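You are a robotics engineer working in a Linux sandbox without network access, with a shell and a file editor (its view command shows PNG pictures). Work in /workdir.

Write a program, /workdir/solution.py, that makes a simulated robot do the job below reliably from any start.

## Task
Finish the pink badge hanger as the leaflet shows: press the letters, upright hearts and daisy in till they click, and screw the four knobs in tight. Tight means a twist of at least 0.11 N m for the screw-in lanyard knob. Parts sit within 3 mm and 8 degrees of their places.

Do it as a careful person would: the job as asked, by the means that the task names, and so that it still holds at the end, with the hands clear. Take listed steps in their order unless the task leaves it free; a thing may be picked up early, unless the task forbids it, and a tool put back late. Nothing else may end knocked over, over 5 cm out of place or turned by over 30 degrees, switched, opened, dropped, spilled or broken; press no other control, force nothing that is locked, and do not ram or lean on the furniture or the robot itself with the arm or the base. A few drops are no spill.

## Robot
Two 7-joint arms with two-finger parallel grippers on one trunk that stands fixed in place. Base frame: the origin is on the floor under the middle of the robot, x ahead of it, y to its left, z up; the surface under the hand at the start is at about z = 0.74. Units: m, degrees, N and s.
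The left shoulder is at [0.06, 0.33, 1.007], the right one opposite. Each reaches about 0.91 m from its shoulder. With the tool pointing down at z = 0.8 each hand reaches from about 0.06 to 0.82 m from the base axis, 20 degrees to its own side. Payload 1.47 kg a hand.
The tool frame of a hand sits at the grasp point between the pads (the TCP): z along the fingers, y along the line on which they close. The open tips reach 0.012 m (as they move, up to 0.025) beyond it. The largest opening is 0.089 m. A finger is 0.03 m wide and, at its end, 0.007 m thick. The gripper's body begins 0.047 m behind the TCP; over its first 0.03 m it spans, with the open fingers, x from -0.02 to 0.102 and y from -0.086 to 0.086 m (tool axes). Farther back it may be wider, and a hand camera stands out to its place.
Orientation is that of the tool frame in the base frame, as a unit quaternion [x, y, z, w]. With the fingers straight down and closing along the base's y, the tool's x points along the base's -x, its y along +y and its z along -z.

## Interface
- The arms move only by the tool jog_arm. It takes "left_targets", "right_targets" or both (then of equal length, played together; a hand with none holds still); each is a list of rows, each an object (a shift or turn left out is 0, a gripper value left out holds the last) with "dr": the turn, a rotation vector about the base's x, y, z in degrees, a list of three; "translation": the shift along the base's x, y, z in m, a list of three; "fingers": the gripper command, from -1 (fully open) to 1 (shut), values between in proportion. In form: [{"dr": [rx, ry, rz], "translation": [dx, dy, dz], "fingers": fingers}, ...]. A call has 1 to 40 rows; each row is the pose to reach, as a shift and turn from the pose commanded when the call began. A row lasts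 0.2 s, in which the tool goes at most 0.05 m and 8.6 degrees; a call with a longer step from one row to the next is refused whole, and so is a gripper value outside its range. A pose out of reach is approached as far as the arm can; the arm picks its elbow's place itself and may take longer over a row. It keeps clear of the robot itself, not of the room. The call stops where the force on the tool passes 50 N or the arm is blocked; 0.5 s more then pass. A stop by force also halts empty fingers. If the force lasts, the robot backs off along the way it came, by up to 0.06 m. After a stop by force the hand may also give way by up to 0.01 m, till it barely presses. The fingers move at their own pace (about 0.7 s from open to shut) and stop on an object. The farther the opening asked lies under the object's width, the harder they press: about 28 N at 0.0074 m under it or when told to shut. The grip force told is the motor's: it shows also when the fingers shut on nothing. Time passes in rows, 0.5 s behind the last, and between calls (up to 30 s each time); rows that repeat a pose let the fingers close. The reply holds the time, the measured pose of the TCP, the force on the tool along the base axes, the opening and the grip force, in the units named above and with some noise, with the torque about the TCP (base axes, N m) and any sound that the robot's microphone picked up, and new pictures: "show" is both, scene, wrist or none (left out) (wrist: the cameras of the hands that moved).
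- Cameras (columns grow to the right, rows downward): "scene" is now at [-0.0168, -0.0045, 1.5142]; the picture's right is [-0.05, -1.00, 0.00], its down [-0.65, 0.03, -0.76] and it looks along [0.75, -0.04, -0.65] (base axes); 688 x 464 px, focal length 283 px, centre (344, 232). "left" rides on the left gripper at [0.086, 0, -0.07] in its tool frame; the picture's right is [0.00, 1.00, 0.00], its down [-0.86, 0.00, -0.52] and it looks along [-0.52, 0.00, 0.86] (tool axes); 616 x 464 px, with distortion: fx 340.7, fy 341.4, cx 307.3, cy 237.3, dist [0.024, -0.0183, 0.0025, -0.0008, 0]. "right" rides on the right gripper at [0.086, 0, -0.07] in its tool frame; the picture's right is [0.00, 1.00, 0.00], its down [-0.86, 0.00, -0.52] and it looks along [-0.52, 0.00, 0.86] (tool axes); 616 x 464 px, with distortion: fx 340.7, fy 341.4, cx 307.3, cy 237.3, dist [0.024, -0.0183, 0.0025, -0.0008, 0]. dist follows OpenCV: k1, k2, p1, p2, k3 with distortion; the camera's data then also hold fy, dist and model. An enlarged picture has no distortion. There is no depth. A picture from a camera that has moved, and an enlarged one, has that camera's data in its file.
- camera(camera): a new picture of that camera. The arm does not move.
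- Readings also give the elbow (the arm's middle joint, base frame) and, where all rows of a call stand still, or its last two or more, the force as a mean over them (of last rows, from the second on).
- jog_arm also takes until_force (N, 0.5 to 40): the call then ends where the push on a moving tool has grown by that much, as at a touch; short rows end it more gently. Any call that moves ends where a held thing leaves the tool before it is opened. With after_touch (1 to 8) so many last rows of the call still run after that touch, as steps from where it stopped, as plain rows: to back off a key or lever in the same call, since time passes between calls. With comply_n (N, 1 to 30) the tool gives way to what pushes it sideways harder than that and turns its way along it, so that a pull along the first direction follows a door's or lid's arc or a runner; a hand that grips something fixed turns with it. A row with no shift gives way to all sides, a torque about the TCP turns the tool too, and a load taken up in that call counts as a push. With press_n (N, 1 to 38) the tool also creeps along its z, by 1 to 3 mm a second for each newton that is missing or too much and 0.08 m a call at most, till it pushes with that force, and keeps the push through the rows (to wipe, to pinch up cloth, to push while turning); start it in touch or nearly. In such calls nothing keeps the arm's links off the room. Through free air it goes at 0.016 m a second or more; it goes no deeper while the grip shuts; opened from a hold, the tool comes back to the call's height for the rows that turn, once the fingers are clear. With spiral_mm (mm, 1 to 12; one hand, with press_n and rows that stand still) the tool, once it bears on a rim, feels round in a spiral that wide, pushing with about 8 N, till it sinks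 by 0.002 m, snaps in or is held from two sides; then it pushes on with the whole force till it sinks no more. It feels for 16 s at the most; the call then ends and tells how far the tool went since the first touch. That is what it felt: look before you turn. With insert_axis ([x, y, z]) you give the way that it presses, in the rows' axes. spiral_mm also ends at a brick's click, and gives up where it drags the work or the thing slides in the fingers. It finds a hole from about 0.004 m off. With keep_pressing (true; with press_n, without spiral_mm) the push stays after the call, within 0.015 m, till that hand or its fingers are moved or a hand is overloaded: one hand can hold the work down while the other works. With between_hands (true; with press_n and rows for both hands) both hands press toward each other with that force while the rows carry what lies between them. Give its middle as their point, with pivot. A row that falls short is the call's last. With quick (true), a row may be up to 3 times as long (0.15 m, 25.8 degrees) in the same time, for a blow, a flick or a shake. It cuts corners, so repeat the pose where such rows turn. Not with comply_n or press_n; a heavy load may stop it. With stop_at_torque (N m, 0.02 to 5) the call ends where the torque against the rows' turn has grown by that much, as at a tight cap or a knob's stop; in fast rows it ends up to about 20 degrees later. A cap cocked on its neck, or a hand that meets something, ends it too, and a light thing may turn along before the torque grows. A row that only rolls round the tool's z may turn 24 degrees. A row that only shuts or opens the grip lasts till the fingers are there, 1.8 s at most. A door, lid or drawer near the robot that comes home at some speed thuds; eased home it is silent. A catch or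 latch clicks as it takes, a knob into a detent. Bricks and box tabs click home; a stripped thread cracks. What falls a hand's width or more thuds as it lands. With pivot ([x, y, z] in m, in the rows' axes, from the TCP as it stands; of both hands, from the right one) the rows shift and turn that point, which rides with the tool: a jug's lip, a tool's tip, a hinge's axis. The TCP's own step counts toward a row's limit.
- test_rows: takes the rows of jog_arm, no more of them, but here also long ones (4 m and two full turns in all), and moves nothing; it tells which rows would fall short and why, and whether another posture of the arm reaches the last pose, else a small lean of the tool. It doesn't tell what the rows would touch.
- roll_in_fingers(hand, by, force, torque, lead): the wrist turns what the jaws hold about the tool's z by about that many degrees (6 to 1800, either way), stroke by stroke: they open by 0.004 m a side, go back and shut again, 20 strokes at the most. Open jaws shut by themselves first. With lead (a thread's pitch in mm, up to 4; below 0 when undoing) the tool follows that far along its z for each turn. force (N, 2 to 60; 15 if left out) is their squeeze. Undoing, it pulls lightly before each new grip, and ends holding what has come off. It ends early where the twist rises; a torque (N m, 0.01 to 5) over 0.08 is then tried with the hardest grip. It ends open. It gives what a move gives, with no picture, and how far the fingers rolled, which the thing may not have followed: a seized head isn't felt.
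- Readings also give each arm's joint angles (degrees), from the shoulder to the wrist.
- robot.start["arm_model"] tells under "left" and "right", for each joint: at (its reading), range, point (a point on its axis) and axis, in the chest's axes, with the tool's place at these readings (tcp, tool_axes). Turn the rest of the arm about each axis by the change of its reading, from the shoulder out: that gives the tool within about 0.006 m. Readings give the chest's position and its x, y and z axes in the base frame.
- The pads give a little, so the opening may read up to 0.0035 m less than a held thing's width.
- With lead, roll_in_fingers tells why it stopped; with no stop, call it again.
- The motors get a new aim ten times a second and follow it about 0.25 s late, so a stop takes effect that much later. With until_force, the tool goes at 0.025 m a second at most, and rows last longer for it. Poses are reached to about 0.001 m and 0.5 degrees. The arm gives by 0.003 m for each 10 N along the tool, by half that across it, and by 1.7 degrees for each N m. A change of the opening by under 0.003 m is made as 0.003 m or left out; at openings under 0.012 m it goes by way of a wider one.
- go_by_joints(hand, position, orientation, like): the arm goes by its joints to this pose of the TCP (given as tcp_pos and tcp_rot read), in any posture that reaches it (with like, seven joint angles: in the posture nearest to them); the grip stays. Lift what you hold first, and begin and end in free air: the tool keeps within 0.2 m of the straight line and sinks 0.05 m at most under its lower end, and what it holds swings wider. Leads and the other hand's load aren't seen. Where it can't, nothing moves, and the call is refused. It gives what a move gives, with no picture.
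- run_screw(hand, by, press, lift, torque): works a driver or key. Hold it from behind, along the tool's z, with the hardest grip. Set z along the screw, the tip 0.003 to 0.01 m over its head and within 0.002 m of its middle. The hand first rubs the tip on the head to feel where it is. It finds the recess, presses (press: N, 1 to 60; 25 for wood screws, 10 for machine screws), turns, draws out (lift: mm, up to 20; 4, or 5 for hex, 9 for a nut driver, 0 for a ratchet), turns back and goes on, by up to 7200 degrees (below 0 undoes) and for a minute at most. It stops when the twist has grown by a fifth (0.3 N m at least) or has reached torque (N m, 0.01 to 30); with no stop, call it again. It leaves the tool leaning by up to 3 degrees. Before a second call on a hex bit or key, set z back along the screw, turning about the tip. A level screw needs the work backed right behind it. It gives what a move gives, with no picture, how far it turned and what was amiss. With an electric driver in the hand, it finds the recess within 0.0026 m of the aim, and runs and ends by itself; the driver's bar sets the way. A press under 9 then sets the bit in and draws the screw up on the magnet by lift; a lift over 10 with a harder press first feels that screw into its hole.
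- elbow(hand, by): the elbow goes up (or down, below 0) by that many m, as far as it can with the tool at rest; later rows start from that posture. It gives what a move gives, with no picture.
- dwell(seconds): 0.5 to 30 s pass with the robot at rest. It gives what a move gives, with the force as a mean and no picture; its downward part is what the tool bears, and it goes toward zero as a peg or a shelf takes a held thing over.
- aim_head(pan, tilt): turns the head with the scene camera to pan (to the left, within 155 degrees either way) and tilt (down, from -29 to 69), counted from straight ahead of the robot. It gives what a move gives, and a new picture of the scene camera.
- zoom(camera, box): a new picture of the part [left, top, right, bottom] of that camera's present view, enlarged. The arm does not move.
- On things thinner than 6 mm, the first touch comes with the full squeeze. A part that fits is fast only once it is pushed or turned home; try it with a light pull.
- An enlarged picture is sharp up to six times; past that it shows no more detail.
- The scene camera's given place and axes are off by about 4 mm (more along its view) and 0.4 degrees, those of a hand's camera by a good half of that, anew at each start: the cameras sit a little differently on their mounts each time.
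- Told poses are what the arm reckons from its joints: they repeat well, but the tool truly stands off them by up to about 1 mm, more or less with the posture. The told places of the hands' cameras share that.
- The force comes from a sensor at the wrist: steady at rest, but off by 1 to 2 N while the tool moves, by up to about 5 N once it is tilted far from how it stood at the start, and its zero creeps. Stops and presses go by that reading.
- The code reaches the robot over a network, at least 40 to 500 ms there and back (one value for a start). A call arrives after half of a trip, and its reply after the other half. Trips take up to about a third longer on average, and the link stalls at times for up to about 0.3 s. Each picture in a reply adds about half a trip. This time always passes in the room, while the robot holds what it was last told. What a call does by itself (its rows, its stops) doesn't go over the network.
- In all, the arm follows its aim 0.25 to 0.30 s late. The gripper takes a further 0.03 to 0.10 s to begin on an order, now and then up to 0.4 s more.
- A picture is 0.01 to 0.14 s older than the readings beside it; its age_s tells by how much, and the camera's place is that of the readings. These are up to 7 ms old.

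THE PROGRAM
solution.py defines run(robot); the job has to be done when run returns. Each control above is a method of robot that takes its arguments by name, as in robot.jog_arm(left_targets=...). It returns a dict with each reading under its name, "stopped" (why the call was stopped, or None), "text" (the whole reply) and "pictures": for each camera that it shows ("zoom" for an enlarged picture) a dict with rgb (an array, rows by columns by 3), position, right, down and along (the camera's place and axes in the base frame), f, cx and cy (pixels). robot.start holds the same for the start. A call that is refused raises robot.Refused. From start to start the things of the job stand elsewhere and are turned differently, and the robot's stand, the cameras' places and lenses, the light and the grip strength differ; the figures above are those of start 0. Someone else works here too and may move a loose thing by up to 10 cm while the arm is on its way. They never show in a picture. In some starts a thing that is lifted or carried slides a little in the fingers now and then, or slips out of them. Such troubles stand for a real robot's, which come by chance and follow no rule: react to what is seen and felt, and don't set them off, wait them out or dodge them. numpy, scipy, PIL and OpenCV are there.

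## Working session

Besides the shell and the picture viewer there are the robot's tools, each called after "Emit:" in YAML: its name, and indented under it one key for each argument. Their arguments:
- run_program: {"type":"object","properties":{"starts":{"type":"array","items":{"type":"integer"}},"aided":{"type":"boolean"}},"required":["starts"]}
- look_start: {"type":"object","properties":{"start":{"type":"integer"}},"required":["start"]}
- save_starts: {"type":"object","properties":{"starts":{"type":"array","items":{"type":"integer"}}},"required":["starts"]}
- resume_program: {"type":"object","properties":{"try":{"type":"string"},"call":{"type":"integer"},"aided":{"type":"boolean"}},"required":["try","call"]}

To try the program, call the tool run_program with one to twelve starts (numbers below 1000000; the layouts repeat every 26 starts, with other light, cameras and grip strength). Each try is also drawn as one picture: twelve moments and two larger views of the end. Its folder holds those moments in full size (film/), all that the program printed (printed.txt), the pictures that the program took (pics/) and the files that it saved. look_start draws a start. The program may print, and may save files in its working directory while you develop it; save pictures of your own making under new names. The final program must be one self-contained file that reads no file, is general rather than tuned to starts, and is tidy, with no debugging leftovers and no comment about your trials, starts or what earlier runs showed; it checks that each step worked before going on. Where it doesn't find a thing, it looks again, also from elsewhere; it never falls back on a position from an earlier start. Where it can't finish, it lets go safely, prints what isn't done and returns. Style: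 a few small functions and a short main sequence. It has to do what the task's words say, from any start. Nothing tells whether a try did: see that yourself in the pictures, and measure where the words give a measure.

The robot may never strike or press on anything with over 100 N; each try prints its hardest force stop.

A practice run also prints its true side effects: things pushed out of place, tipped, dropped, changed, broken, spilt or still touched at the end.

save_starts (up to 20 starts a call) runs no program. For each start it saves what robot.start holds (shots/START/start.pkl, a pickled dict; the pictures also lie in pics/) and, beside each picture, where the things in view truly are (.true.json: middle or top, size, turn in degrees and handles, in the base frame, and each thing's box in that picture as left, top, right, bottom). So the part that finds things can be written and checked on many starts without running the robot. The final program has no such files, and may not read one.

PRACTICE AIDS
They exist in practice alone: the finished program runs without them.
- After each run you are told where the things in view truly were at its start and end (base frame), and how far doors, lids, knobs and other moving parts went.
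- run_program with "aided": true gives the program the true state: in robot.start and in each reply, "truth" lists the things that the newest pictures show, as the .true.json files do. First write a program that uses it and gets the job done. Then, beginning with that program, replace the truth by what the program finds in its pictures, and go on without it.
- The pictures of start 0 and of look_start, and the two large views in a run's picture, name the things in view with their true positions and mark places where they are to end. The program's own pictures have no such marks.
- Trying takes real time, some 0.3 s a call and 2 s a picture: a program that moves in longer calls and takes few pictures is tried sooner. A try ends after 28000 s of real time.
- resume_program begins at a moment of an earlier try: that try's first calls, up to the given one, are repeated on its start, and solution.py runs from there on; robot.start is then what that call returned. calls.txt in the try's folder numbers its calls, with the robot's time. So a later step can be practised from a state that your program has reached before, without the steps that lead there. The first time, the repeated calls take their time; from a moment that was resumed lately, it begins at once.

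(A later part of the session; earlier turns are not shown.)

```bash
cd /workdir; cat src/9b_hands.py src/9c_main.py
```

```text
# ---------------------------------------------------------------- moving a part

def way_in(tool):
    """The most upward direction in which the pads slide clear of what is between them."""
    return unit(UP - tool[2, 1] * tool[:3, 1])


def over(tool, part, width):
    """The tool's pose drawn back till its fingertips are well clear of the part."""
    up = way_in(tool)
    tips = apply(tool, grid([-PAD_WIDTH / 2, PAD_WIDTH / 2], [0], [finger_tip(width)]))
    return shifted(tool, up * (np.max(outline(part) @ up) - np.min(tips @ up) + 22 * MM))


def look_down(rig, hand, part):
    """The part as the hand's camera sees it now, if it is still about there."""
    view = rig.view(hand, ball(middle(part), 0.04))
    seen = see_again(view, part)
    note("  see", part.shape.kind, hand, "share", seen.share, "moved", (middle(seen.part) - middle(part)) / MM, rotvec(seen.part.pose @ inv(part.pose)) / DEG, keep("down", view, parts=[seen.part]))  # dev
    if seen.share < 0.35:
        raise Trouble(f"the {part.shape.kind} isn't where it was")
    return seen.part


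def reach_for(bench, part, hand, grip, width):
    """Brings the open fingers round the part. Gives the part as it was seen from close by."""
    rig = bench.rig
    bench.furnish()
    rig.open(hand, width + 2 * GAP)
    rig.travel(hand, over(part.pose @ grip, part, width))
    seen = look_down(rig, hand, part)
    if differs(seen, part, 6 * MM, 10 * DEG):
        raise Trouble(f"the {part.shape.kind} lies differently now")
    tool = seen.pose @ grip
    up = way_in(tool)
    tool = shifted(tool, up * np.clip(-bench.furnish(without=part).clearance(tool, width), 0, 2 * MM))
    rig.line(hand, over(tool, seen, width))
    if rig.line(hand, tool, 3 * MM, until_force=5):
        note("  touched", (rig.tool(hand) - tool)[:3, 3] / MM)  # dev
        if norm((rig.tool(hand) - tool)[:3, 3]) > 3 * MM:
            raise Trouble(f"the fingers met something at the {part.shape.kind}")
        rig.shift(hand, 1.5 * MM * up)
    return seen


def pick(bench, part, hand, grip, width):
    """Takes the part up. Gives it in the tool's frame."""
    rig = bench.rig
    seen = reach_for(bench, part, hand, grip, width)
    rig.open(hand, 0)
    held = Part(part.shape, inv(rig.tool(hand)) @ seen.pose)
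    note("  shut", (rig.width(hand) - width) / MM, rig.state[hand + "_force"], "off", held.pose[:3, 3] / MM - inv(grip)[:3, 3] / MM)  # dev
    bench.forget(part)
    rig.load[hand] = outline(held)
    if rig.shift(hand, 0.035 * UP, 4 * MM, until_force=12):
        raise Trouble(f"the {part.shape.kind} didn't come up")
    return held


def see_held(rig, hand, held):
    """Measures how the part sits in the fingers."""
    if rig.width(hand) < 5 * MM:
        raise Trouble(f"the {held.shape.kind} isn't in the fingers")
    tool = rig.tool(hand)
    part = Part(held.shape, tool @ held.pose)

    def between_pads(part):
        across = apply(inv(tool), outline(part))[:, 1]
        return across.min() < 3 * MM - rig.width(hand) / 2 and across.max() > rig.width(hand) / 2 - 3 * MM

    view = rig.view(hand, ball(middle(part), 0.04))
    seen = see_again(view, part, between_pads)
    note("  held", seen.share, "shift", (middle(seen.part) - middle(part)) @ tool[:3, :3] / MM, "turn", rotvec(seen.part.pose @ inv(part.pose)) @ tool[:3, :3] / DEG, keep("held", view, parts=[seen.part]))  # dev
    held = Part(held.shape, inv(tool) @ seen.part.pose)
    rig.load[hand] = outline(held)
    return held


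def insert(bench, hand, held, stop):
    """Lowers the pegs into their holes, feeling round if they land beside them. Tells whether they went in."""
    rig = bench.rig
    holes = apply(bench.board, plaque_holes() if stop.role == "place" else spare_holes())
    target = Part(held.shape, sight_holes(rig.view(hand), holes, stop.pose))
    home = aligned(target, rig.tool(hand) @ held.pose).pose @ inv(held.pose)
    enough = THREAD_START + MM if held.shape.kind == "knob" else 4.5 * MM

    def left():
        return rig.tool(hand)[2, 3] - home[2, 3]

    rig.line(hand, shifted(home, 12 * MM * UP), 5 * MM)
    rig.line(hand, shifted(home, -MM * UP), 0.8 * MM, until_force=3)
    note("  holes", (target.pose - stop.pose)[:3, 3] / MM, "touch", (rig.tool(hand) - home)[:3, 3] / MM)  # dev
    if enough < left() < PEG_LENGTH - 2 * MM:
        rig.line(hand, shifted(home, -MM * UP), 0.5 * MM, until_force=7)
        note("  pushed", (rig.tool(hand) - home)[:3, 3] / MM)  # dev
    if enough < left() < PEG_LENGTH + 2.5 * MM:
        rig.jog(hand, [{}] * 2, press_n=9, spiral_mm=3, insert_axis=[0, 0, -1])
        note("  spiral", (rig.tool(hand) - home)[:3, 3] / MM, rig.state["stopped"])  # dev
    return left() < enough


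def let_go(bench, hand, held):
    """Opens the fingers and draws them back. Gives the part where it was left."""
    rig = bench.rig
    part, width = Part(held.shape, rig.tool(hand) @ held.pose), rig.width(hand) + 2 * GAP + MM
    rig.open(hand, width)
    rig.load[hand] = NOTHING
    rig.line(hand, over(rig.tool(hand), part, width), 8 * MM)
    return part


def set_down(bench, hand, held, stop):
    """Lays the part on the table, or lets it go just over it where the fingers can't get lower."""
    rig = bench.rig
    tool = stop.pose @ inv(held.pose)
    tool = shifted(tool, UP * max(-rig.room.clearance(tool, rig.width(hand)), 0.5 * MM))
    rig.travel(hand, shifted(tool, 0.025 * UP))
    rig.line(hand, tool, 2 * MM, until_force=3)
    bench.inspect(held.shape.family, middle(let_go(bench, hand, held)))


def move(bench, part, place, detour=False, whim=0):
    """Takes a part into its holes, or else to where a better grip can be had. Plans anew if it slides in the fingers."""
    rig, goal, misses = bench.rig, Stop("place", place.pose), 0
    hand, grip, width, stop = plan_move(bench.furnish(without=part), part, goal, detour, whim)
    note("MOVE", part.shape.kind, hand, "to", stop.role, "pick z", (part.pose @ grip)[:3, 2], "put z", (stop.pose @ grip)[:3, 2], "w", width / MM)  # dev
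    held, planned = pick(bench, part, hand, grip, width), Part(part.shape, inv(grip))
    for _ in range(8):
        held = see_held(rig, hand, held)
        if misses == 2 or differs(held, planned, 4 * MM, 6 * DEG):
            planned, stop = held, plan_onward(rig.room, hand, held, rig.width(hand), goal, detour or misses >= 2)
        if stop.role == "table":
            return set_down(bench, hand, held, stop)
        hover = shifted(stop.pose, 22 * MM * UP)
        if differs(Part(held.shape, hover), Part(held.shape, rig.tool(hand) @ held.pose), 8 * MM, 8 * DEG):
            rig.travel(hand, hover @ inv(held.pose))
        elif insert(bench, hand, held, stop):
            return bench.record(look_down(rig, hand, let_go(bench, hand, held)))
        else:
            misses += 1
            rig.shift(hand, 14 * MM * UP, 4 * MM)
    raise Trouble(f"the {part.shape.kind} wouldn't go in")


# ---------------------------------------------------------------- fastening a part

def is_seated(part, place, turn_allowed):
    """Whether the part stands in the place's holes, turned by no more than is allowed."""
    T = inv(place.pose) @ aligned(part, place.pose).pose
    height, lean = (THREAD_START + 2 * MM, 15 * DEG) if part.shape.kind == "knob" else (5.5 * MM, 8 * DEG)
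    note("  seat?", T[:3, 3] / MM, "lean", np.arccos(T[2, 2]) / DEG, "twist", twist(T) / DEG) if norm(T[:3, 3]) < 0.02 else None  # dev
    return norm(T[:2, 3]) < 4 * MM and T[2, 3] < height and T[2, 2] > np.cos(lean) and abs(twist(T)) < turn_allowed


def from_above(rig, part, yaws, height):
    """The handiest hand, and its grip straight down on the part at one of these turns, with the TCP that high."""
    grips = pose(turn(2, yaws) @ turn(0, np.pi), height * UP)
    costs = {hand: (cost + 0.25 * norm(q - rig.joints(hand), axis=-1)).min(1) + 3 * (hand in rig.parked)
             for hand in SIDE for q, cost in [postures(hand, part.pose @ grips, rig.room)]}
    hand = min(costs, key=lambda hand: costs[hand].min())
    return hand, grips[costs[hand].argmin()]


def press_home(bench, place, clicks):
    """Presses over the pegs with the fingertips till more clicks than that have been heard. Tells whether they have."""
    rig, span = bench.rig, np.ptp(place.shape.pegs, axis=0)
    width = max(norm(span) - 7 * MM, 0)
    yaws = np.arctan2(span[1], span[0]) + np.array([0.5, -0.5]) * np.pi if span.any() else np.arange(8) * np.pi / 4
    hand, grip = from_above(rig, place, yaws, THICKNESS + finger_tip(width))
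    tool = place.pose @ grip
    rig.travel(hand, shifted(tool, 0.025 * UP))
    rig.open(hand, width)
    rig.line(hand, shifted(tool, -2 * MM * UP), 2 * MM, until_force=3)
    note("  fingertips at", (rig.tool(hand) - tool)[:3, 3] / MM, hand)  # dev
    for force in (24, 31, 37):
        rig.press(hand, force)
        note("  pressed", force, (rig.tool(hand) - tool)[:3, 3] / MM, rig.state[hand + "_force"], rig.state.get("heard"))  # dev
        if rig.heard.count("snap") > clicks:
            break
    rig.press(hand, 1)
    note("  eased", (rig.tool(hand) - tool)[:3, 3] / MM, rig.state[hand + "_force"])  # dev
    rig.shift(hand, 0.03 * UP, 8 * MM)
    return rig.heard.count("snap") > clicks


def screw_home(bench, part, place):
    """Rolls the knob down till the twist says that it is tight, and looks whether it is down on the plaque."""
    rig, width = bench.rig, 2 * KNOB_PROFILE[5][0] * MM
    upright = Part(part.shape, pose(place.pose[:3, :3], part.pose[:3, 3]))
    hand, grip = from_above(rig, upright, np.arange(8) * np.pi / 4, 25 * MM + finger_tip(width))
    tool = upright.pose @ grip
    rig.open(hand, width + 4 * GAP)
    rig.travel(hand, over(tool, upright, width))
    seen = look_down(rig, hand, part)
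    target = sight_holes(rig.view(hand), apply(bench.board, plaque_holes()), place.pose)  # dev
    note("  knob foot", (seen.pose - place.pose)[:3, 3] / MM, "holes", (target - place.pose)[:3, 3] / MM)  # dev
    tool = pose(place.pose[:3, :3], seen.pose[:3, 3]) @ grip
    rig.line(hand, over(tool, upright, width))
    if not is_seated(seen, place, np.pi) or rig.line(hand, tool, 3 * MM, until_force=5):
        raise Trouble("the fingers don't get round the knob")
    tight = False
    for _ in range(4):
        stopped = rig.call("roll_in_fingers", hand=hand, by=1440, lead=THREAD_PITCH / MM, torque=TIGHT)
        note("  rolled", rig.state.get("fingers rolled"), stopped, (rig.tool(hand) - tool)[:3, 3] / MM, rig.state.get("heard"))  # dev
        tight = "rose to the torque" in str(stopped) and rig.state["fingers rolled"] < 20
        if tight:
            break
    seen = look_down(rig, hand, let_go(bench, hand, Part(part.shape, inv(grip))))
    note("  knob ends", (seen.pose - place.pose)[:3, 3] / MM, tight)  # dev
    if not tight or seen.pose[2, 3] - place.pose[2, 3] > 2.5 * MM:
        raise Trouble("the knob isn't down tight")


# ---------------------------------------------------------------- the job

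def free_hands(bench):
    """Lays down what a hand still holds and lifts the hands clear. Gives the point under a hand that held something."""
    rig, point = bench.rig, None
    for hand in set(SIDE) - rig.parked:
        if len(rig.load[hand]):
            if rig.width(hand) > 5 * MM and not rig.shift(hand, 0.06 * UP, 4 * MM, until_force=8):
                spot = free_spot(rig.room)
                rig.shift(hand, (spot - rig.tool(hand)[:3, 3]) * [1, 1, 0])
                rig.shift(hand, (spot - rig.tool(hand)[:3, 3]) * UP, 5 * MM, until_force=3)
            point = apply(rig.tool(hand), rig.load[hand]).mean(0) * [1, 1, 0] + (bench.board[2, 3] - 0.01) * UP
            rig.open(hand, rig.width(hand) + 2 * GAP)
            rig.load[hand] = NOTHING
        if rig.room.clearance(rig.tool(hand), rig.width(hand)) < 0.04:
            rig.shift(hand, 0.05 * way_in(rig.tool(hand)), 8 * MM)
    return point


def recover(bench, part, everywhere):
    """Frees the hands and finds out what has become of the part, and if asked, of the others."""
    with suppress(Trouble):
        point = free_hands(bench)
        bench.forget(part)
        bench.furnish()
        bench.inspect(part.shape.family, middle(part) if point is None else point)
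        if everywhere:
            bench.survey()


def clear_away(bench, part):
    """Lays a part that is in the way aside."""
    move(bench, part, next(place for place in bench.places() if place.shape is part.shape), detour=True)


def install(bench, place):
    """Brings a part to the place and fastens it, looking again after each mishap. Tells whether that worked."""
    clicks, mishaps, hemmed_in, stuck = bench.rig.heard.count("snap"), 0, False, False
    for tries in range(MOST_TRIES):
        part = bench.find(place)
        others = [other for other in bench.loose if other is not part]
        blockers = [other for other in others if gap(other, place) < 0.015 or (hemmed_in and gap(other, part) < 0.05)]
        try:
            if blockers:
                part, hemmed_in = blockers[RANDOM.integers(len(blockers))], False
                clear_away(bench, part)
            elif stuck or not is_seated(part, place, (3 + tries / 4) * DEG):
                stuck = False
                move(bench, part, place, whim=2 * mishaps)
            elif place.shape.kind == "knob":
                screw_home(bench, part, place)
                return True
            elif press_home(bench, place, clicks):
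                return True
            else:
                stuck = True
                raise Trouble("no click was heard")
        except Trouble as trouble:
            print(f"{place.shape.kind}: {trouble}; looking again")
            note("TROUBLE", trouble)  # dev
            mishaps, hemmed_in = mishaps + 1, isinstance(trouble, NoGrip)
            recover(bench, part, everywhere=mishaps % 3 == 0)
    return False


def run(robot):
    rig = Rig(robot)
    bench = Bench(rig)
    for place in bench.places():
        try:
            done = install(bench, place)
        except Lost as trouble:
            note("LOST", trouble)  # dev
            done = False
        note("=== DONE" if done else "=== FAILED", place.shape.kind)  # dev
        if done:
            bench.record(place, fixed=True)
        else:
            print("not done:", place.shape.kind)
    rig.park(*SIDE)
    note("heard", rig.heard, "cpu", __import__("time").process_time())  # dev
```

```bash
cd /workdir; cat src/4_vision.py src/8_board.py src/9_survey.py; cat dev/devlog.py; cat build.sh
```

```text
# ---------------------------------------------------------------- pictures

# Weights of log red, green and blue that are higher on a part than on what lies round it.
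TINT = {"letter": (-1.6, -0.6, 1.2), "heart": (1.0, -1.3, 0.3), "daisy": (0.6, 0.8, -1.1), "knob": (-0.3, 0.0, 1.6)}


class View:
    """A picture with its camera. The mount is the correction of the camera's told pose."""

    def __init__(self, picture, mount=np.eye(4)):
        self.rgb, self.cache = picture["rgb"], {}
        axes = Rotation.from_matrix(np.c_[picture["right"], picture["down"], picture["along"]]).as_matrix()
        self.told = pose(axes, np.asarray(picture["position"]))
        self.pose = self.told @ mount
        self.f = np.array([picture["f"], picture.get("fy", picture["f"])])
        self.c = np.array([picture["cx"], picture["cy"]]) - 0.5
        self.dist = np.array(picture.get("dist", np.zeros(5)), float)

    @property
    def eye(self):
        return self.pose[:3, 3]

    def project(self, points):
        local = (points - self.eye) @ self.pose[:3, :3]
        n = local[..., :2] / np.maximum(local[..., 2:], 1e-3)
        if self.dist.any():
            k1, k2, p1, p2 = self.dist[:4]
            r = np.minimum(np.sum(n * n, -1, keepdims=True), 2.0)
            n = n * (1 + k1 * r + k2 * r * r + 2 * (n @ [p2, p1])[..., None]) + r * [p2, p1]
        return n * self.f + self.c

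    def on_level(self, pixels, z):
        """Where the pixels' rays meet the level z."""
        n = cv2.undistortPoints(((pixels - self.c) / self.f).reshape(-1, 1, 2), np.eye(3), self.dist)[:, 0]
        ray = np.c_[n, np.ones(len(n))] @ self.pose[:3, :3].T
        return self.eye + ray * ((z - self.eye[2]) / np.minimum(ray[:, 2], -1e-3))[:, None]

    def scale(self, point):
        """Pixels to the metre at that point."""
        return self.f[0] / max((point - self.eye) @ self.pose[:3, 2], 0.02)

    def shows(self, points, border=2):
        uv = self.project(points)
        return np.all((uv > border) & (uv < np.array(self.rgb.shape[1::-1]) - 1 - border), -1)

    def sample(self, pixels, blur):
        """Colours at the pixels (an array of rows, columns, 2), blurred by about that many pixels."""
        level = int(np.clip(np.round(np.log2(max(blur, 0.1))), 0, 3))
        if level not in self.cache:
            image = cv2.GaussianBlur(self.rgb, (0, 0), 0.8) if level == 0 else self.rgb
            for _ in range(level):
                image = cv2.pyrDown(image)
            self.cache[level] = (cv2.GaussianBlur(image, (0, 0), 0.7) if level else image).astype(np.float32)
        return cv2.remap(self.cache[level], np.float32(pixels / 2 ** level), None, cv2.INTER_LINEAR,
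                         borderMode=cv2.BORDER_REPLICATE)


# ---------------------------------------------------------------- fitting shapes to pictures

Fit = namedtuple("Fit", "merit share part")
PITCH, SPAN, TURNS, CLOSE_UP = 1.5 * MM, 23, 48, 0.21


@lru_cache(None)
def templates(kind):
    """The shape's outline from all sides: the cameras' rotations in its frame, and its normals as sparse rows."""
    shape = shape_of(kind)
    sights = np.array([turn(2, azimuth) @ turn(1, polar) for polar in np.linspace(0, np.pi, 16)
                       for azimuth in np.linspace(0, 2 * np.pi / shape.symmetry,
                                                  1 + int(29 * np.sin(polar) / shape.symmetry), endpoint=False)])
    rows = np.zeros((len(sights), 2 * SPAN + 1, 2 * SPAN + 1, 2), np.float32)
    for row, R in zip(rows, sights):
        i, outer = shape.seen_edges(shape.centre - CLOSE_UP * R[:, 2])
        i = i[outer & shape.is_body[i]]
        local, tangent = (shape.points[i] - shape.centre) @ R, shape.tangent[i] @ R
        normal = tangent[:, 1::-1] * [1, -1]
        normal *= np.sign(np.sum(normal * ((shape.left[i] + shape.right[i]) @ R)[:, :2], 1, keepdims=True))
        cell = np.round(local[:, :2] * CLOSE_UP / (CLOSE_UP + local[:, 2:]) / PITCH).astype(int).clip(-SPAN, SPAN)
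        np.add.at(row, tuple(cell.T + SPAN), normal * shape.length[i, None] / MM)
    lengths = norm(rows, axis=-1).sum((1, 2))
    return sights, sparse.csr_matrix(rows.reshape(len(rows), -1)), lengths


def rough_parts(kinds, view, point, count, shifts=12):
    """The best few guesses at a part of these kinds, from matching outlines all round the point."""
    steps = np.arange(-SPAN - shifts - 1, SPAN + shifts + 2) * PITCH
    plane = np.c_[grid(steps, steps), np.zeros(len(steps) ** 2)].reshape(len(steps), len(steps), 3)
    frames = facing(point - view.eye) @ turn(2, np.arange(TURNS) * 2 * np.pi / TURNS)
    sets = [templates(kind) for kind in kinds]
    sights, lengths = np.vstack([s[0] for s in sets]), np.concatenate([s[2] for s in sets])
    matrix = sparse.vstack([s[1] for s in sets]).tocsr()
    owner = np.repeat(kinds, [len(s[0]) for s in sets])
    score, where = np.zeros((2, TURNS, len(sights)))
    for k, frame in enumerate(frames):
        colour = view.sample(view.project(point + plane @ frame.T), 0.8 * MM * view.scale(point))
        slope = -np.stack(np.gradient(np.log(colour + 10) @ np.float32(TINT[shape_of(kinds[0]).family])), -1)[1:-1, 1:-1]
        slope /= norm(slope, axis=-1, keepdims=True) + np.float32(0.07)
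        windows = np.lib.stride_tricks.sliding_window_view(slope, (2 * shifts + 1,) * 2, (0, 1))
        match = matrix @ windows.reshape(matrix.shape[1], -1)
        score[k], where[k] = match.max(1) - 0.3 * lengths, match.argmax(1)
    found = []
    for k, j in zip(*np.unravel_index(np.argsort(-score, axis=None)[:60 * count], score.shape)):
        shape, R = shape_of(str(owner[j])), frames[k] @ sights[j].T
        if all(other is not shape or turn_between(shape, T, R) > 22 * DEG for other, T in found):
            offset = (np.array(divmod(where[k, j], 2 * shifts + 1)) - shifts) * PITCH
            found.append(Part(shape, pose(R, point + frames[k][:, :2] @ offset - R @ shape.centre)))
            if len(found) == count:
                break
    return found


class Edges:
    """The edges of a shape that show in a view."""

    def __init__(self, shape, T, view):
        i, outer = shape.seen_edges(T[:3, :3].T @ (view.eye - T[:3, 3]))
        inside = view.shows(apply(T, shape.points[i]))
        self.shape, self.view, self.i = shape, view, i[inside]
        self.outer, self.body = outer[inside], shape.is_body[self.i]

    def measure(self, T, reach):
        """Looks across each edge for a step in colour. Sets how far off it is (m) and how clear (0 to 1)."""
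        shape, view, i, R = self.shape, self.view, self.i, T[:3, :3]
        self.points = apply(T, shape.points[i])
        across = np.cross(unit(self.points - view.eye), shape.tangent[i] @ R.T)
        self.length = shape.length[i] * norm(across, axis=1) / MM
        outward = np.sign(np.sum(across * ((shape.left[i] + shape.right[i]) @ R.T), 1, keepdims=True))
        self.across = unit(across) * outward
        scale = view.scale(T[:3, 3])
        step = max(reach / 6, 0.5 / scale)
        uv, out = view.project(self.points), view.project(self.points + self.across * step)
        normal, at = out - uv, np.arange(-8, 9)
        line = uv[:, None] + normal[:, None] * at[:, None]
        aside = 2 * normal[:, None, ::-1] * [1, -1]
        one, other = np.split(view.sample(np.vstack([line + aside, line - aside]), step * scale), 2)
        colour = (one + other) / 2
        level = colour.mean(1, keepdims=True) + 15
        slope = (colour[:, 2:] - colour[:, :-2]) / level
        size = norm(slope, axis=-1)
        wrong_way = (slope @ np.float32(TINT[shape.family]) > 0) & (self.outer & self.body)[:, None]
        clear = np.maximum(size - 0.5 * norm((one - other)[:, 1:-1] / level, axis=-1), 0)
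        clear = clear / (clear + 0.1) * np.where(wrong_way, 0.6, 1)
        peak = (size[:, 1:-1] >= size[:, 2:]) & (size[:, 1:-1] >= size[:, :-2])
        merit = peak * clear[:, 1:-1] * np.exp(-0.5 * (at[2:-2] / 4.5) ** 2)
        n, k = np.arange(len(i)), merit.argmax(1) + 1
        a, b, c = size[n, k - 1], size[n, k], size[n, k + 1]
        self.offset = (k - 7 + np.clip(0.5 * (a - c) / np.minimum(a - 2 * b + c, -1e-6), -1, 1)) * step
        self.clear = clear[n, k] * peak[n, k - 1]
        self.noise = 1.3 * step
        return self


def refine(shape, T, views, reaches, stiffness=(0.02, 0.5)):
    """Moves the pose till the shape's edges lie on those in the views, looking so many mm far in each round."""
    damping, moved = np.diag(np.repeat(1 / np.array(stiffness) ** 2, 3)), np.zeros(6)
    for reach in reaches:
        centre = apply(T, shape.centre[None])[0]
        edges = [e.measure(T, reach * MM) for e in (Edges(shape, T, view) for view in views) if len(e.i) > 8]
        if not edges:
            break
        J = np.vstack([np.c_[e.across, np.cross(e.points - centre, e.across)] for e in edges])
        offset = np.concatenate([e.offset for e in edges])
        noise = np.concatenate([np.full(len(e.i), e.noise) for e in edges])
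        trust = np.concatenate([e.clear ** 2 * e.length * np.where(e.outer, 1, 0.6) for e in edges]) / (3 * noise) ** 2
        step = np.zeros(6)
        for width in (4, 2, 1.2, 1):
            weight = trust / (1 + ((offset - J @ step) / (width * noise)) ** 2) ** 2
            step = np.linalg.solve((J.T * weight) @ J + damping, J.T @ (weight * offset) - damping @ moved)
        moved += step
        R = Rotation.from_rotvec(step[3:]).as_matrix() @ T[:3, :3]
        T = pose(R, centre + step[:3] - R @ shape.centre)
    return T


def evidence(shape, T, view, reach=0.6):
    """How well the view bears the pose out: a merit to compare poses by, and the share of the outline matched."""
    e = Edges(shape, T, view)
    if len(e.i) <= 8:
        return -1000.0, 0.0
    e.measure(T, reach * MM)
    hit = np.minimum(e.clear / 0.6, 1) * np.exp(-0.5 * (e.offset / (1.5 * e.noise)) ** 2)
    rim = e.outer & e.body
    merit = np.sum(e.length * (hit - np.where(rim, 0.45, 0.25)) * np.where(e.body, 1, 2))
    return merit, np.sum((e.length * hit)[rim]) / max(np.sum(e.length[rim]), 25)


def fit(part, views, reaches=(3, 2, 1.3, 0.8, 0.6), stiffness=(0.02, 0.5)):
    """The part fitted to the views. Each is judged with a little play, as they never agree exactly."""
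    shape, T = part.shape, refine(part.shape, part.pose, views, reaches, stiffness)
    marks = [evidence(shape, refine(shape, T, [view], (1, 0.6), (MM / 4, DEG / 4)) if views[1:] else T, view) for view in views]
    return Fit(*np.mean(marks, 0), Part(shape, T))


def recognise(guesses, views):
    """The fits that explain the views best, from these rough guesses and their look-alikes, the best first."""
    parts = [Part(shape, refine(shape, T, views, (4, 3, 2, 1.3))) for shape, T in guesses]
    parts.sort(key=lambda part: -sum(evidence(*part, view, 1.3)[0] for view in views))
    return sorted((fit(part, views) for part in parts[:4] + look_alikes(parts[0], views[0])), key=lambda f: -f.merit)


def look_alikes(part, view):
    """Poses with nearly the same outline: tilted the other way, turned over or turned half round."""
    shape, R, centre = part.shape, part.pose[:3, :3], middle(part)
    turns = [np.eye(3), turn(0, np.pi)] + ([turn(1, np.pi), turn(2, np.pi)] if shape.rings else [])
    sight = unit(centre - view.eye)
    mirrored = (np.eye(3) - 2 * np.outer(sight, sight)) @ R @ np.diag([1, 1, -1])
    return [Part(shape, pose(S @ M, centre - S @ M @ shape.centre)) for S in (R, mirrored) for M in turns][1:]


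def see_again(view, part, plausible=lambda part: True):
    """The part's fit in a new view: where it was, unless it fits clearly better a little way off."""
    near = fit(part, [view], (3, 2, 1.3, 0.8, 0.6, 0.6), (1.5 * MM, 4 * DEG))
    if near.share < 0.7:
        guesses = [Part(part.shape, refine(*part, [view], (7, 5)))] + rough_parts([part.shape.kind], view, middle(part), 10)
        near = next((f for f in recognise(guesses, [view]) if f.merit > near.merit + 10 and plausible(f.part)), near)
    return near._replace(part=aligned(near.part, part.pose))


# ---------------------------------------------------------------- the plaque's holes

def plaque_holes():
    return np.vstack([peg_centres(kind) + np.array([x, y, 0]) * MM for kind, x, y in PLACES])


def dark_dots(view, low, high, step=0.5 * MM):
    """The pixels of the round holes that show on a level rectangle, given by two corners."""
    x, y = (np.arange(a, b, step) for a, b in zip(low[:2], high[:2]))
    plane = grid(x, y, [low[2]]).reshape(len(x), len(y), 3)
    red = view.sample(view.project(plane), 0.5 * step * view.scale((low + high) / 2))[..., 0]
    ground = cv2.morphologyEx(red, cv2.MORPH_CLOSE, np.ones((int(11 * MM / step) | 1,) * 2, np.uint8))
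    dark = (1 - red / np.maximum(ground, 1)) * (ground > 50)
    found = []
    for column, row, across, down, _ in cv2.connectedComponentsWithStats(np.uint8(dark > 0.3))[2][1:]:
        if min(row, column) > 2 and 2.5 * MM < min(across, down) * step and max(across, down) * step < 10.5 * MM:
            window = np.s_[row - 2:row + down + 2, column - 2:column + across + 2]
            points, weight = plane[window].reshape(-1, 3), np.clip(dark[window] / dark[window].max() - 0.35, 0, 0.3).ravel()
            narrow, wide = np.sqrt(np.linalg.eigvalsh(np.cov(points[:, :2].T, aweights=weight)))
            if max(0.78 * wide, 1.05 * MM) < narrow < 2.1 * MM:
                found.append(np.average(points, 0, weight))
    found = np.reshape(found, (-1, 3))
    return view.project(found[view.shows(found, 6)])


def match_holes(view, holes, within):
    """Which of these holes (all on one level) show, and at which pixels, if they are that far off at the most."""
    pixels = dark_dots(view, holes.min(0) - [0.02, 0.02, 0], holes.max(0) + [0.02, 0.02, 0])
    if len(pixels) == 0:
        return np.zeros(0, int), pixels
    offsets = view.on_level(pixels, holes[0, 2]) - holes[:, None]
    offsets = offsets[np.arange(len(holes)), (nearest := norm(offsets, axis=-1).argmin(1))]
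    near = np.flatnonzero(norm(offsets, axis=1) < within)
    if len(near) > 2:
        near = near[norm(offsets[near] - np.median(offsets[near], 0), axis=1) < 3 * MM]
    return near, pixels[nearest[near]]


def find_board(view):
    """The board's rough pose from the pattern of the plaque's holes, if enough of it shows."""
    pixels = dark_dots(view, np.array([0.3, -0.65, PLAQUE_HEIGHT]), np.array([0.85, 0.55, PLAQUE_HEIGHT]), MM)
    best = (10, None)
    if len(pixels) > best[0]:
        dots = view.on_level(pixels, PLAQUE_HEIGHT)
        for R in turn(2, np.arange(-12, 13, 2) * DEG):
            offsets = (dots[:, None] - plaque_holes() @ R.T).reshape(-1, 3)
            misfit = norm(offsets[:, None] - offsets, axis=-1) / (5 * MM)
            votes = np.maximum(1 - misfit ** 2, 0).sum(1)
            if votes.max() > best[0]:
                best = (votes.max(), pose(R, offsets[misfit[votes.argmax()] < 1].mean(0)))
    return best[1]


def nudge(x):
    return pose(Rotation.from_rotvec(x[3:]).as_matrix(), x[:3])


def calibrate(views, board, leeway):
    """The camera's mount and the board's pose that fit the plaque's holes best, and the misfit in pixels."""
    holes = plaque_holes()
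    matches = [match_holes(view, apply(board, holes), 12 * MM) for view in views]
    if min(len(shown) for shown, _ in matches) < 6:
        raise Trouble("too few of the plaque's holes show")

    def misfit(x):
        T, errors = board @ nudge(np.r_[x[6:9], 0, 0, x[9]]), []
        for view, (shown, pixels) in zip(views, matches):
            view.pose = view.told @ nudge(x[:6])
            errors.append((view.project(apply(T, holes[shown])) - pixels).ravel())
        return np.concatenate(errors + [x[:3] / (6 * MM), x[3:6] / 0.008, x[6:] / leeway])

    fit = least_squares(misfit, np.zeros(10), x_scale=MM, loss="soft_l1", f_scale=0.3)
    return nudge(fit.x[:6]), board @ nudge(np.r_[fit.x[6:9], 0, 0, fit.x[9]]), np.median(abs(fit.fun))


def sight_holes(view, holes, target):
    """Where the target pose is, going by those holes round it that show."""
    holes = holes[norm(holes - target[:3, 3], axis=1) < 0.16]
    shown, pixels = match_holes(view, holes, 6 * MM)
    local = apply(inv(target), holes[shown])
    noise = (0.3 + norm(local, axis=1, keepdims=True) / 0.15)

    def misfit(x):
        errors = (view.project(apply(target @ nudge(x), local)) - pixels) / noise
        return np.r_[errors.ravel(), x / [2 * MM, 2 * MM, MM, 0.003, 0.003, 0.005]]

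    note("  holes shown", len(shown), keep("holes", view))  # dev
    return target @ nudge(least_squares(misfit, np.zeros(6), x_scale=MM, loss="soft_l1").x)


# ---------------------------------------------------------------- finding the parts

def standing_out(colour, free):
    """For each family of parts, how far each spot of a picture (2 mm to the pixel) stands out in its way."""
    colour = np.log(colour + 10)
    red, green, blue = np.moveaxis(colour, -1, 0)
    drab = free & (green - red >= np.percentile((green - red)[free], 60))
    r, g, b = np.moveaxis(colour - np.median(colour[drab], 0), -1, 0) * free
    hue = abs(r - g) + abs(g - b)

    def over_ground(tint, size):
        return tint - (cv2.medianBlur(np.uint8(np.clip(tint * 50 + 128, 0, 255)), size) - 128.0) / 50

    return {"letter": np.minimum(over_ground(-np.maximum(r, g), 55), 0.9) - 1.2 * np.maximum(r - b - 0.1, 0),
            "heart": over_ground(r - np.maximum(g, b), 31), "daisy": over_ground(np.minimum(r, g) - b, 31),
            "knob": 1.5 * np.minimum(over_ground(np.minimum(g, b), 31), np.minimum(g, b) + 0.15) - np.maximum(hue - 0.15, 0)}


def spots_in(view, board, covered):
    """The (strength, family, point) of what may be loose parts, leaving out the leaflet and the covered things."""
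    corner = np.array([-330, WALL + 30, -10]) * MM
    x, y = np.arange(0, 670, 2), np.arange(0, LEFT_END - WALL - 60, 2)
    plane = apply(board, corner + grid(x, y, [0]) * MM).reshape(len(x), len(y), 3)
    foot, right, left, _, lean = LEAFLET
    leaflet = apply(board, np.array([(foot + h * lean, y, TABLE + h) for h in (0, 130) for y in (right, left)]) * MM)
    free, eye = np.uint8(view.shows(plane)), apply(inv(board), view.eye[None])[0] - corner
    for thing in [leaflet] + covered:
        rays = apply(inv(board), thing) - corner - eye
        shadow = eye - rays * eye[2] / np.minimum(rays[:, 2:], -0.01)
        cv2.fillConvexPoly(free, cv2.convexHull(np.int32(shadow[:, 1::-1] / (2 * MM))), 0)
    free = cv2.erode(free, np.ones((5, 5), np.uint8)) > 0
    if not free.any():
        return []
    spots = []
    for family, score in standing_out(view.sample(view.project(plane), MM * view.scale(board[:3, 3])), free).items():
        score = cv2.GaussianBlur(np.float32(np.maximum(score, 0) * free), (0, 0), 5 if family == "letter" else 3)
        peaks = (score == ndimage.maximum_filter(score, 19 if family == "letter" else 15)) & (score > 0.15)
        spots += [(strength, family, point) for strength, point in zip(score[peaks], plane[peaks])]
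    return spots
import time,pickle,numpy as np
np.set_printoptions(precision=2,suppress=True,linewidth=200)
S={'n':0,'clock':0,'k':0}
def note(*a):
    with open('log.txt','a') as f: print('[%d %.0fs]'%(S['n'],S['clock']),*[('%.2f'%x if isinstance(x,(float,np.floating)) else x) for x in a],file=f)
def trace(rig,control,args):
    S['n']+=1; st=rig.state; S['clock']=st['clock']; h=args.get('hand') or ('left' if 'left_targets' in args else 'right')
    with open('trace.txt','a') as f:
        print('#%d'%S['n'],control,h,{k:v for k,v in args.items() if 'targets' not in k and k not in('like','orientation','position','hand')},'t=%.1f'%st['clock'],'p',np.array(st[h+'_tcp_pos'])*1000,'F',st[h+'_force'],'M',st[h+'_ft_torque'],'w',st[h+'_gripper_width'],'stop',str(st['stopped'])[:150],file=f)
        for l in st['text'].split('\n'):
            if l.split(':')[0] not in st and l.strip() and 'joints allow' not in l and 'as much as was asked' not in l: print('     ',l[:600],file=f)
        for k in st:
            if k not in S.setdefault('keys',set(st)) and 'mean force' not in k and 'stopped in' not in k and 'joints allow' not in k: print('      KEY',k,st[k],file=f)
def keep(name,view,**extra):
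    import cv2
    S['k']+=1; d={k:v for k,v in vars(view).items() if k not in('cache','rgb')}; d['jpg']=cv2.imencode('.jpg',view.rgb[:,:,::-1],[1,97])[1]
    for k,v in extra.items():
        if k=='parts': v=[(p[0].kind,p[1]) for p in v]
        d[k]=v
    pickle.dump(d,open('k%03d_%s.pkl'%(S['k'],name),'wb'))
    return 'k%03d'%S['k']
    
_trace=trace
def trace(rig,control,args):
    _trace(rig,control,args)
    if S['clock']>LIMIT: raise RuntimeError('dev time limit')
LIMIT=2300
#!/bin/bash
# no flag: dev/sol.py ; -s: dev build as solution.py ; -f: final build (dev lines stripped)
cd /workdir; export LC_ALL=C
cat src/[0-9]*.py > dev/sol.py
[ "$1" = "-s" ] && cp dev/sol.py solution.py
[ "$1" = "-f" ] && grep -v '# dev$' dev/sol.py > solution.py
exit 0
```

```bash
cd /workdir; grep -nE "TROUBLE|MOVE|===|best stop|refused|posture off" runs/013_start22/log.txt | cut -c1-190 | awk 'NR>0' | tail -70
```

```text
245:[438 873s] TROUBLE no grip will do for the heart
249:[444 885s]   best stop place inf [ 0.59 -0.3   0.77] 1.00
250:[444 885s] TROUBLE no grip will do for the heart
254:[450 896s]   best stop place inf [ 0.59 -0.3   0.77] 1.00
255:[450 896s] TROUBLE no grip will do for the heart
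260:[458 913s]   best stop place inf [ 0.59 -0.3   0.77] 1.00
261:[458 913s] TROUBLE no grip will do for the heart
265:[464 926s]   best stop place inf [ 0.59 -0.3   0.77] 1.00
266:[464 926s] TROUBLE no grip will do for the heart
270:[470 938s]   best stop place inf [ 0.59 -0.3   0.77] 1.00
271:[470 938s] TROUBLE no grip will do for the heart
276:[478 955s]   best stop place inf [ 0.59 -0.3   0.77] 1.00
277:[478 955s] TROUBLE no grip will do for the heart
281:[484 968s] === FAILED heart
282:[484 968s]   best stop place 11.48 [ 0.52 -0.13  0.77] 1.00
283:[484 968s] MOVE daisy left to place pick z [ 0.1  -0.5  -0.86] put z [-0.33 -0.8  -0.5 ] w 30.25
287:[496 993s] refused go_by_joints {'hand': 'left', 'position': [0.5265070035768404, -0.1064114860814529, 0.8807516109227844], 'like': [-5.2000340603649065, 43.42218081945398, 41.7506991725
296:[512 1027s] === DONE daisy
297:[512 1027s]   best stop place 7.65 [0.52 0.01 0.77] 1.00
298:[512 1027s] MOVE knob right to place pick z [ 0.3  -0.62 -0.73] put z [-0.    0.64 -0.77] w 25.00
317:[543 1248s] === DONE knob
318:[543 1248s]   best stop table 20.23 [0.33 0.02 0.75] 0.12
319:[543 1248s] MOVE knob right to table pick z [ 0.59  0.   -0.8 ] put z [ 0.52 -0.52 -0.68] w 25.00
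326:[569 1296s]   best stop place 6.96 [ 0.52 -0.06  0.77] 1.00
327:[569 1296s] MOVE knob right to place pick z [-0.53  0.62 -0.58] put z [ 0.43 -0.25 -0.87] w 25.00
331:[579 1314s] refused go_by_joints {'hand': 'right', 'position': [0.5064524035366273, -0.05138864180344386, 0.8669045640206269], 'like': [-71.62106147162295, -37.084003730980506, 108.05419
347:[601 1503s] === DONE knob
348:[601 1503s]   best stop place inf [ 0.52 -0.19  0.77] 1.00
349:[601 1503s] TROUBLE no grip will do for the knob
353:[610 1519s]   best stop table 22.52 [0.33 0.02 0.75] 0.12
354:[610 1519s] MOVE knob right to table pick z [-0.12  0.07 -0.99] put z [-0.04  0.04 -1.  ] w 25.00
355:[616 1528s] TROUBLE the right arm has no free way
359:[623 1537s]   best stop place inf [ 0.52 -0.19  0.77] 1.00
360:[623 1537s] TROUBLE no grip will do for the knob
365:[631 1554s]   best stop table 22.51 [0.33 0.02 0.75] 0.12
366:[631 1554s] MOVE knob right to table pick z [-0.08  0.06 -0.99] put z [-0.04  0.04 -1.  ] w 25.00
373:[653 1594s]   best stop place 11.32 [ 0.52 -0.19  0.77] 1.00
374:[653 1594s] MOVE knob right to place pick z [-0.17 -0.39 -0.9 ] put z [-0.22  0.84 -0.5 ] w 25.00
383:[672 1645s] TROUBLE the knob isn't where it was
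387:[681 1657s]   best stop place 8.47 [ 0.52 -0.19  0.77] 1.00
388:[681 1657s] MOVE knob right to place pick z [-0.58  0.68 -0.45] put z [ 0.3  -0.17 -0.94] w 25.00
392:[691 1675s] refused go_by_joints {'hand': 'right', 'position': [0.5069989073828364, -0.18086105092610402, 0.84323210737866], 'like': [-77.43459153022974, -29.408001645826346, 102.2555154
393:[693 1678s] refused go_by_joints {'hand': 'right', 'position': [0.5069989073828364, -0.18086105092610402, 0.84323210737866], 'like': [-77.43459153022974, -29.408001645826346, 102.2555154
395:[697 1683s]   best stop table 12.83 [0.33 0.02 0.75] 0.12
396:[697 1683s] refused go_by_joints {'hand': 'right', 'position': [0.34597347216015917, 0.006357550352173502, 0.8128006115216109], 'like': [-4.54899135231895, 17.376305608322667, 52.2677072
400:[711 1706s]   best stop place 7.92 [ 0.52 -0.19  0.77] 1.00
401:[711 1706s] MOVE knob right to place pick z [-0.51  0.46 -0.73] put z [ 0.32 -0.56 -0.77] w 25.00
405:[720 1722s] refused go_by_joints {'hand': 'right', 'position': [0.5123295009045288, -0.17356358093226676, 0.8919671193663827], 'like': [-75.26241398772204, -34.32975979995608, 104.088476
406:[725 1728s] TROUBLE the right arm was stopped: stopped in row 3 (right hand): the force on the tool passed its limit at 50 N (the readings are from after the stop); the commanded pose is
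424:[765 1800s]   best stop place 10.58 [ 0.52 -0.19  0.77] 1.00
425:[765 1800s] MOVE knob right to place pick z [ 0.54 -0.31 -0.78] put z [ 0.75 -0.43 -0.5 ] w 25.00
429:[773 1815s] refused go_by_joints {'hand': 'right', 'position': [0.5044555647208642, -0.18031278176624305, 0.8607877602203738], 'like': [-67.01201137288288, -33.596720410818406, 100.34186
431:[778 1826s]   best stop place 1.78 [ 0.52 -0.19  0.77] 1.00
432:[778 1826s] refused go_by_joints {'hand': 'right', 'position': [0.5199221834434423, -0.1884260213475346, 0.8470767145293656], 'like': [-67.43982537849593, 34.54401643736259, 74.352162598
434:[782 1832s]   best stop table 15.95 [ 0.37 -0.02  0.75] 0.12
435:[783 1836s] posture off [-18.04 -24.04   5.37   7.18   3.78 -13.86  10.7 ] [ -43.76   70.04   67.93  126.22   -1.18   47.26 -107.  ]
436:[783 1836s] TROUBLE the right arm was stopped: stopped (right hand): the held thing left the tool; the commanded pose is now the measured one
451:[814 1885s]   best stop place 10.85 [ 0.52 -0.19  0.77] 1.00
452:[814 1885s] MOVE knob right to place pick z [ 0.79  0.09 -0.61] put z [ 0.38 -0.66 -0.64] w 25.00
453:[816 1889s] posture off [ 17.5   -0.55 -17.36  -0.08  -0.49  -0.24   0.8 ] [ -43.3     1.15   83.36  154.78 -127.21   34.84  138.  ]
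457:[821 1899s] refused go_by_joints {'hand': 'right', 'position': [0.5094470525062045, -0.17235356449319783, 0.8312781494644866], 'like': [33.564455953194816, 21.127880737511926, 5.65397856
462:[831 1914s]   best stop place 4.02 [ 0.52 -0.19  0.77] 1.00
466:[839 1924s] TROUBLE the knob wouldn't go in
472:[851 1944s]   best stop place 3.79 [ 0.52 -0.19  0.77] 1.00
473:[851 1944s] MOVE knob right to place pick z [ 0.  0. -1.] put z [-0.  0. -1.] w 25.00
477:[858 1959s]   best stop place 0.10 [ 0.52 -0.19  0.77] 1.00
482:[863 1967s]   best stop place 0.34 [ 0.52 -0.19  0.77] 1.00
488:[868 1984s]   best stop place 3.47 [ 0.52 -0.19  0.77] 1.00
489:[868 1984s] MOVE knob right to place pick z [ 0.15  0.03 -0.99] put z [ 0.17  0.04 -0.98] w 25.00
492:[874 1995s] TROUBLE the knob didn't come up
```

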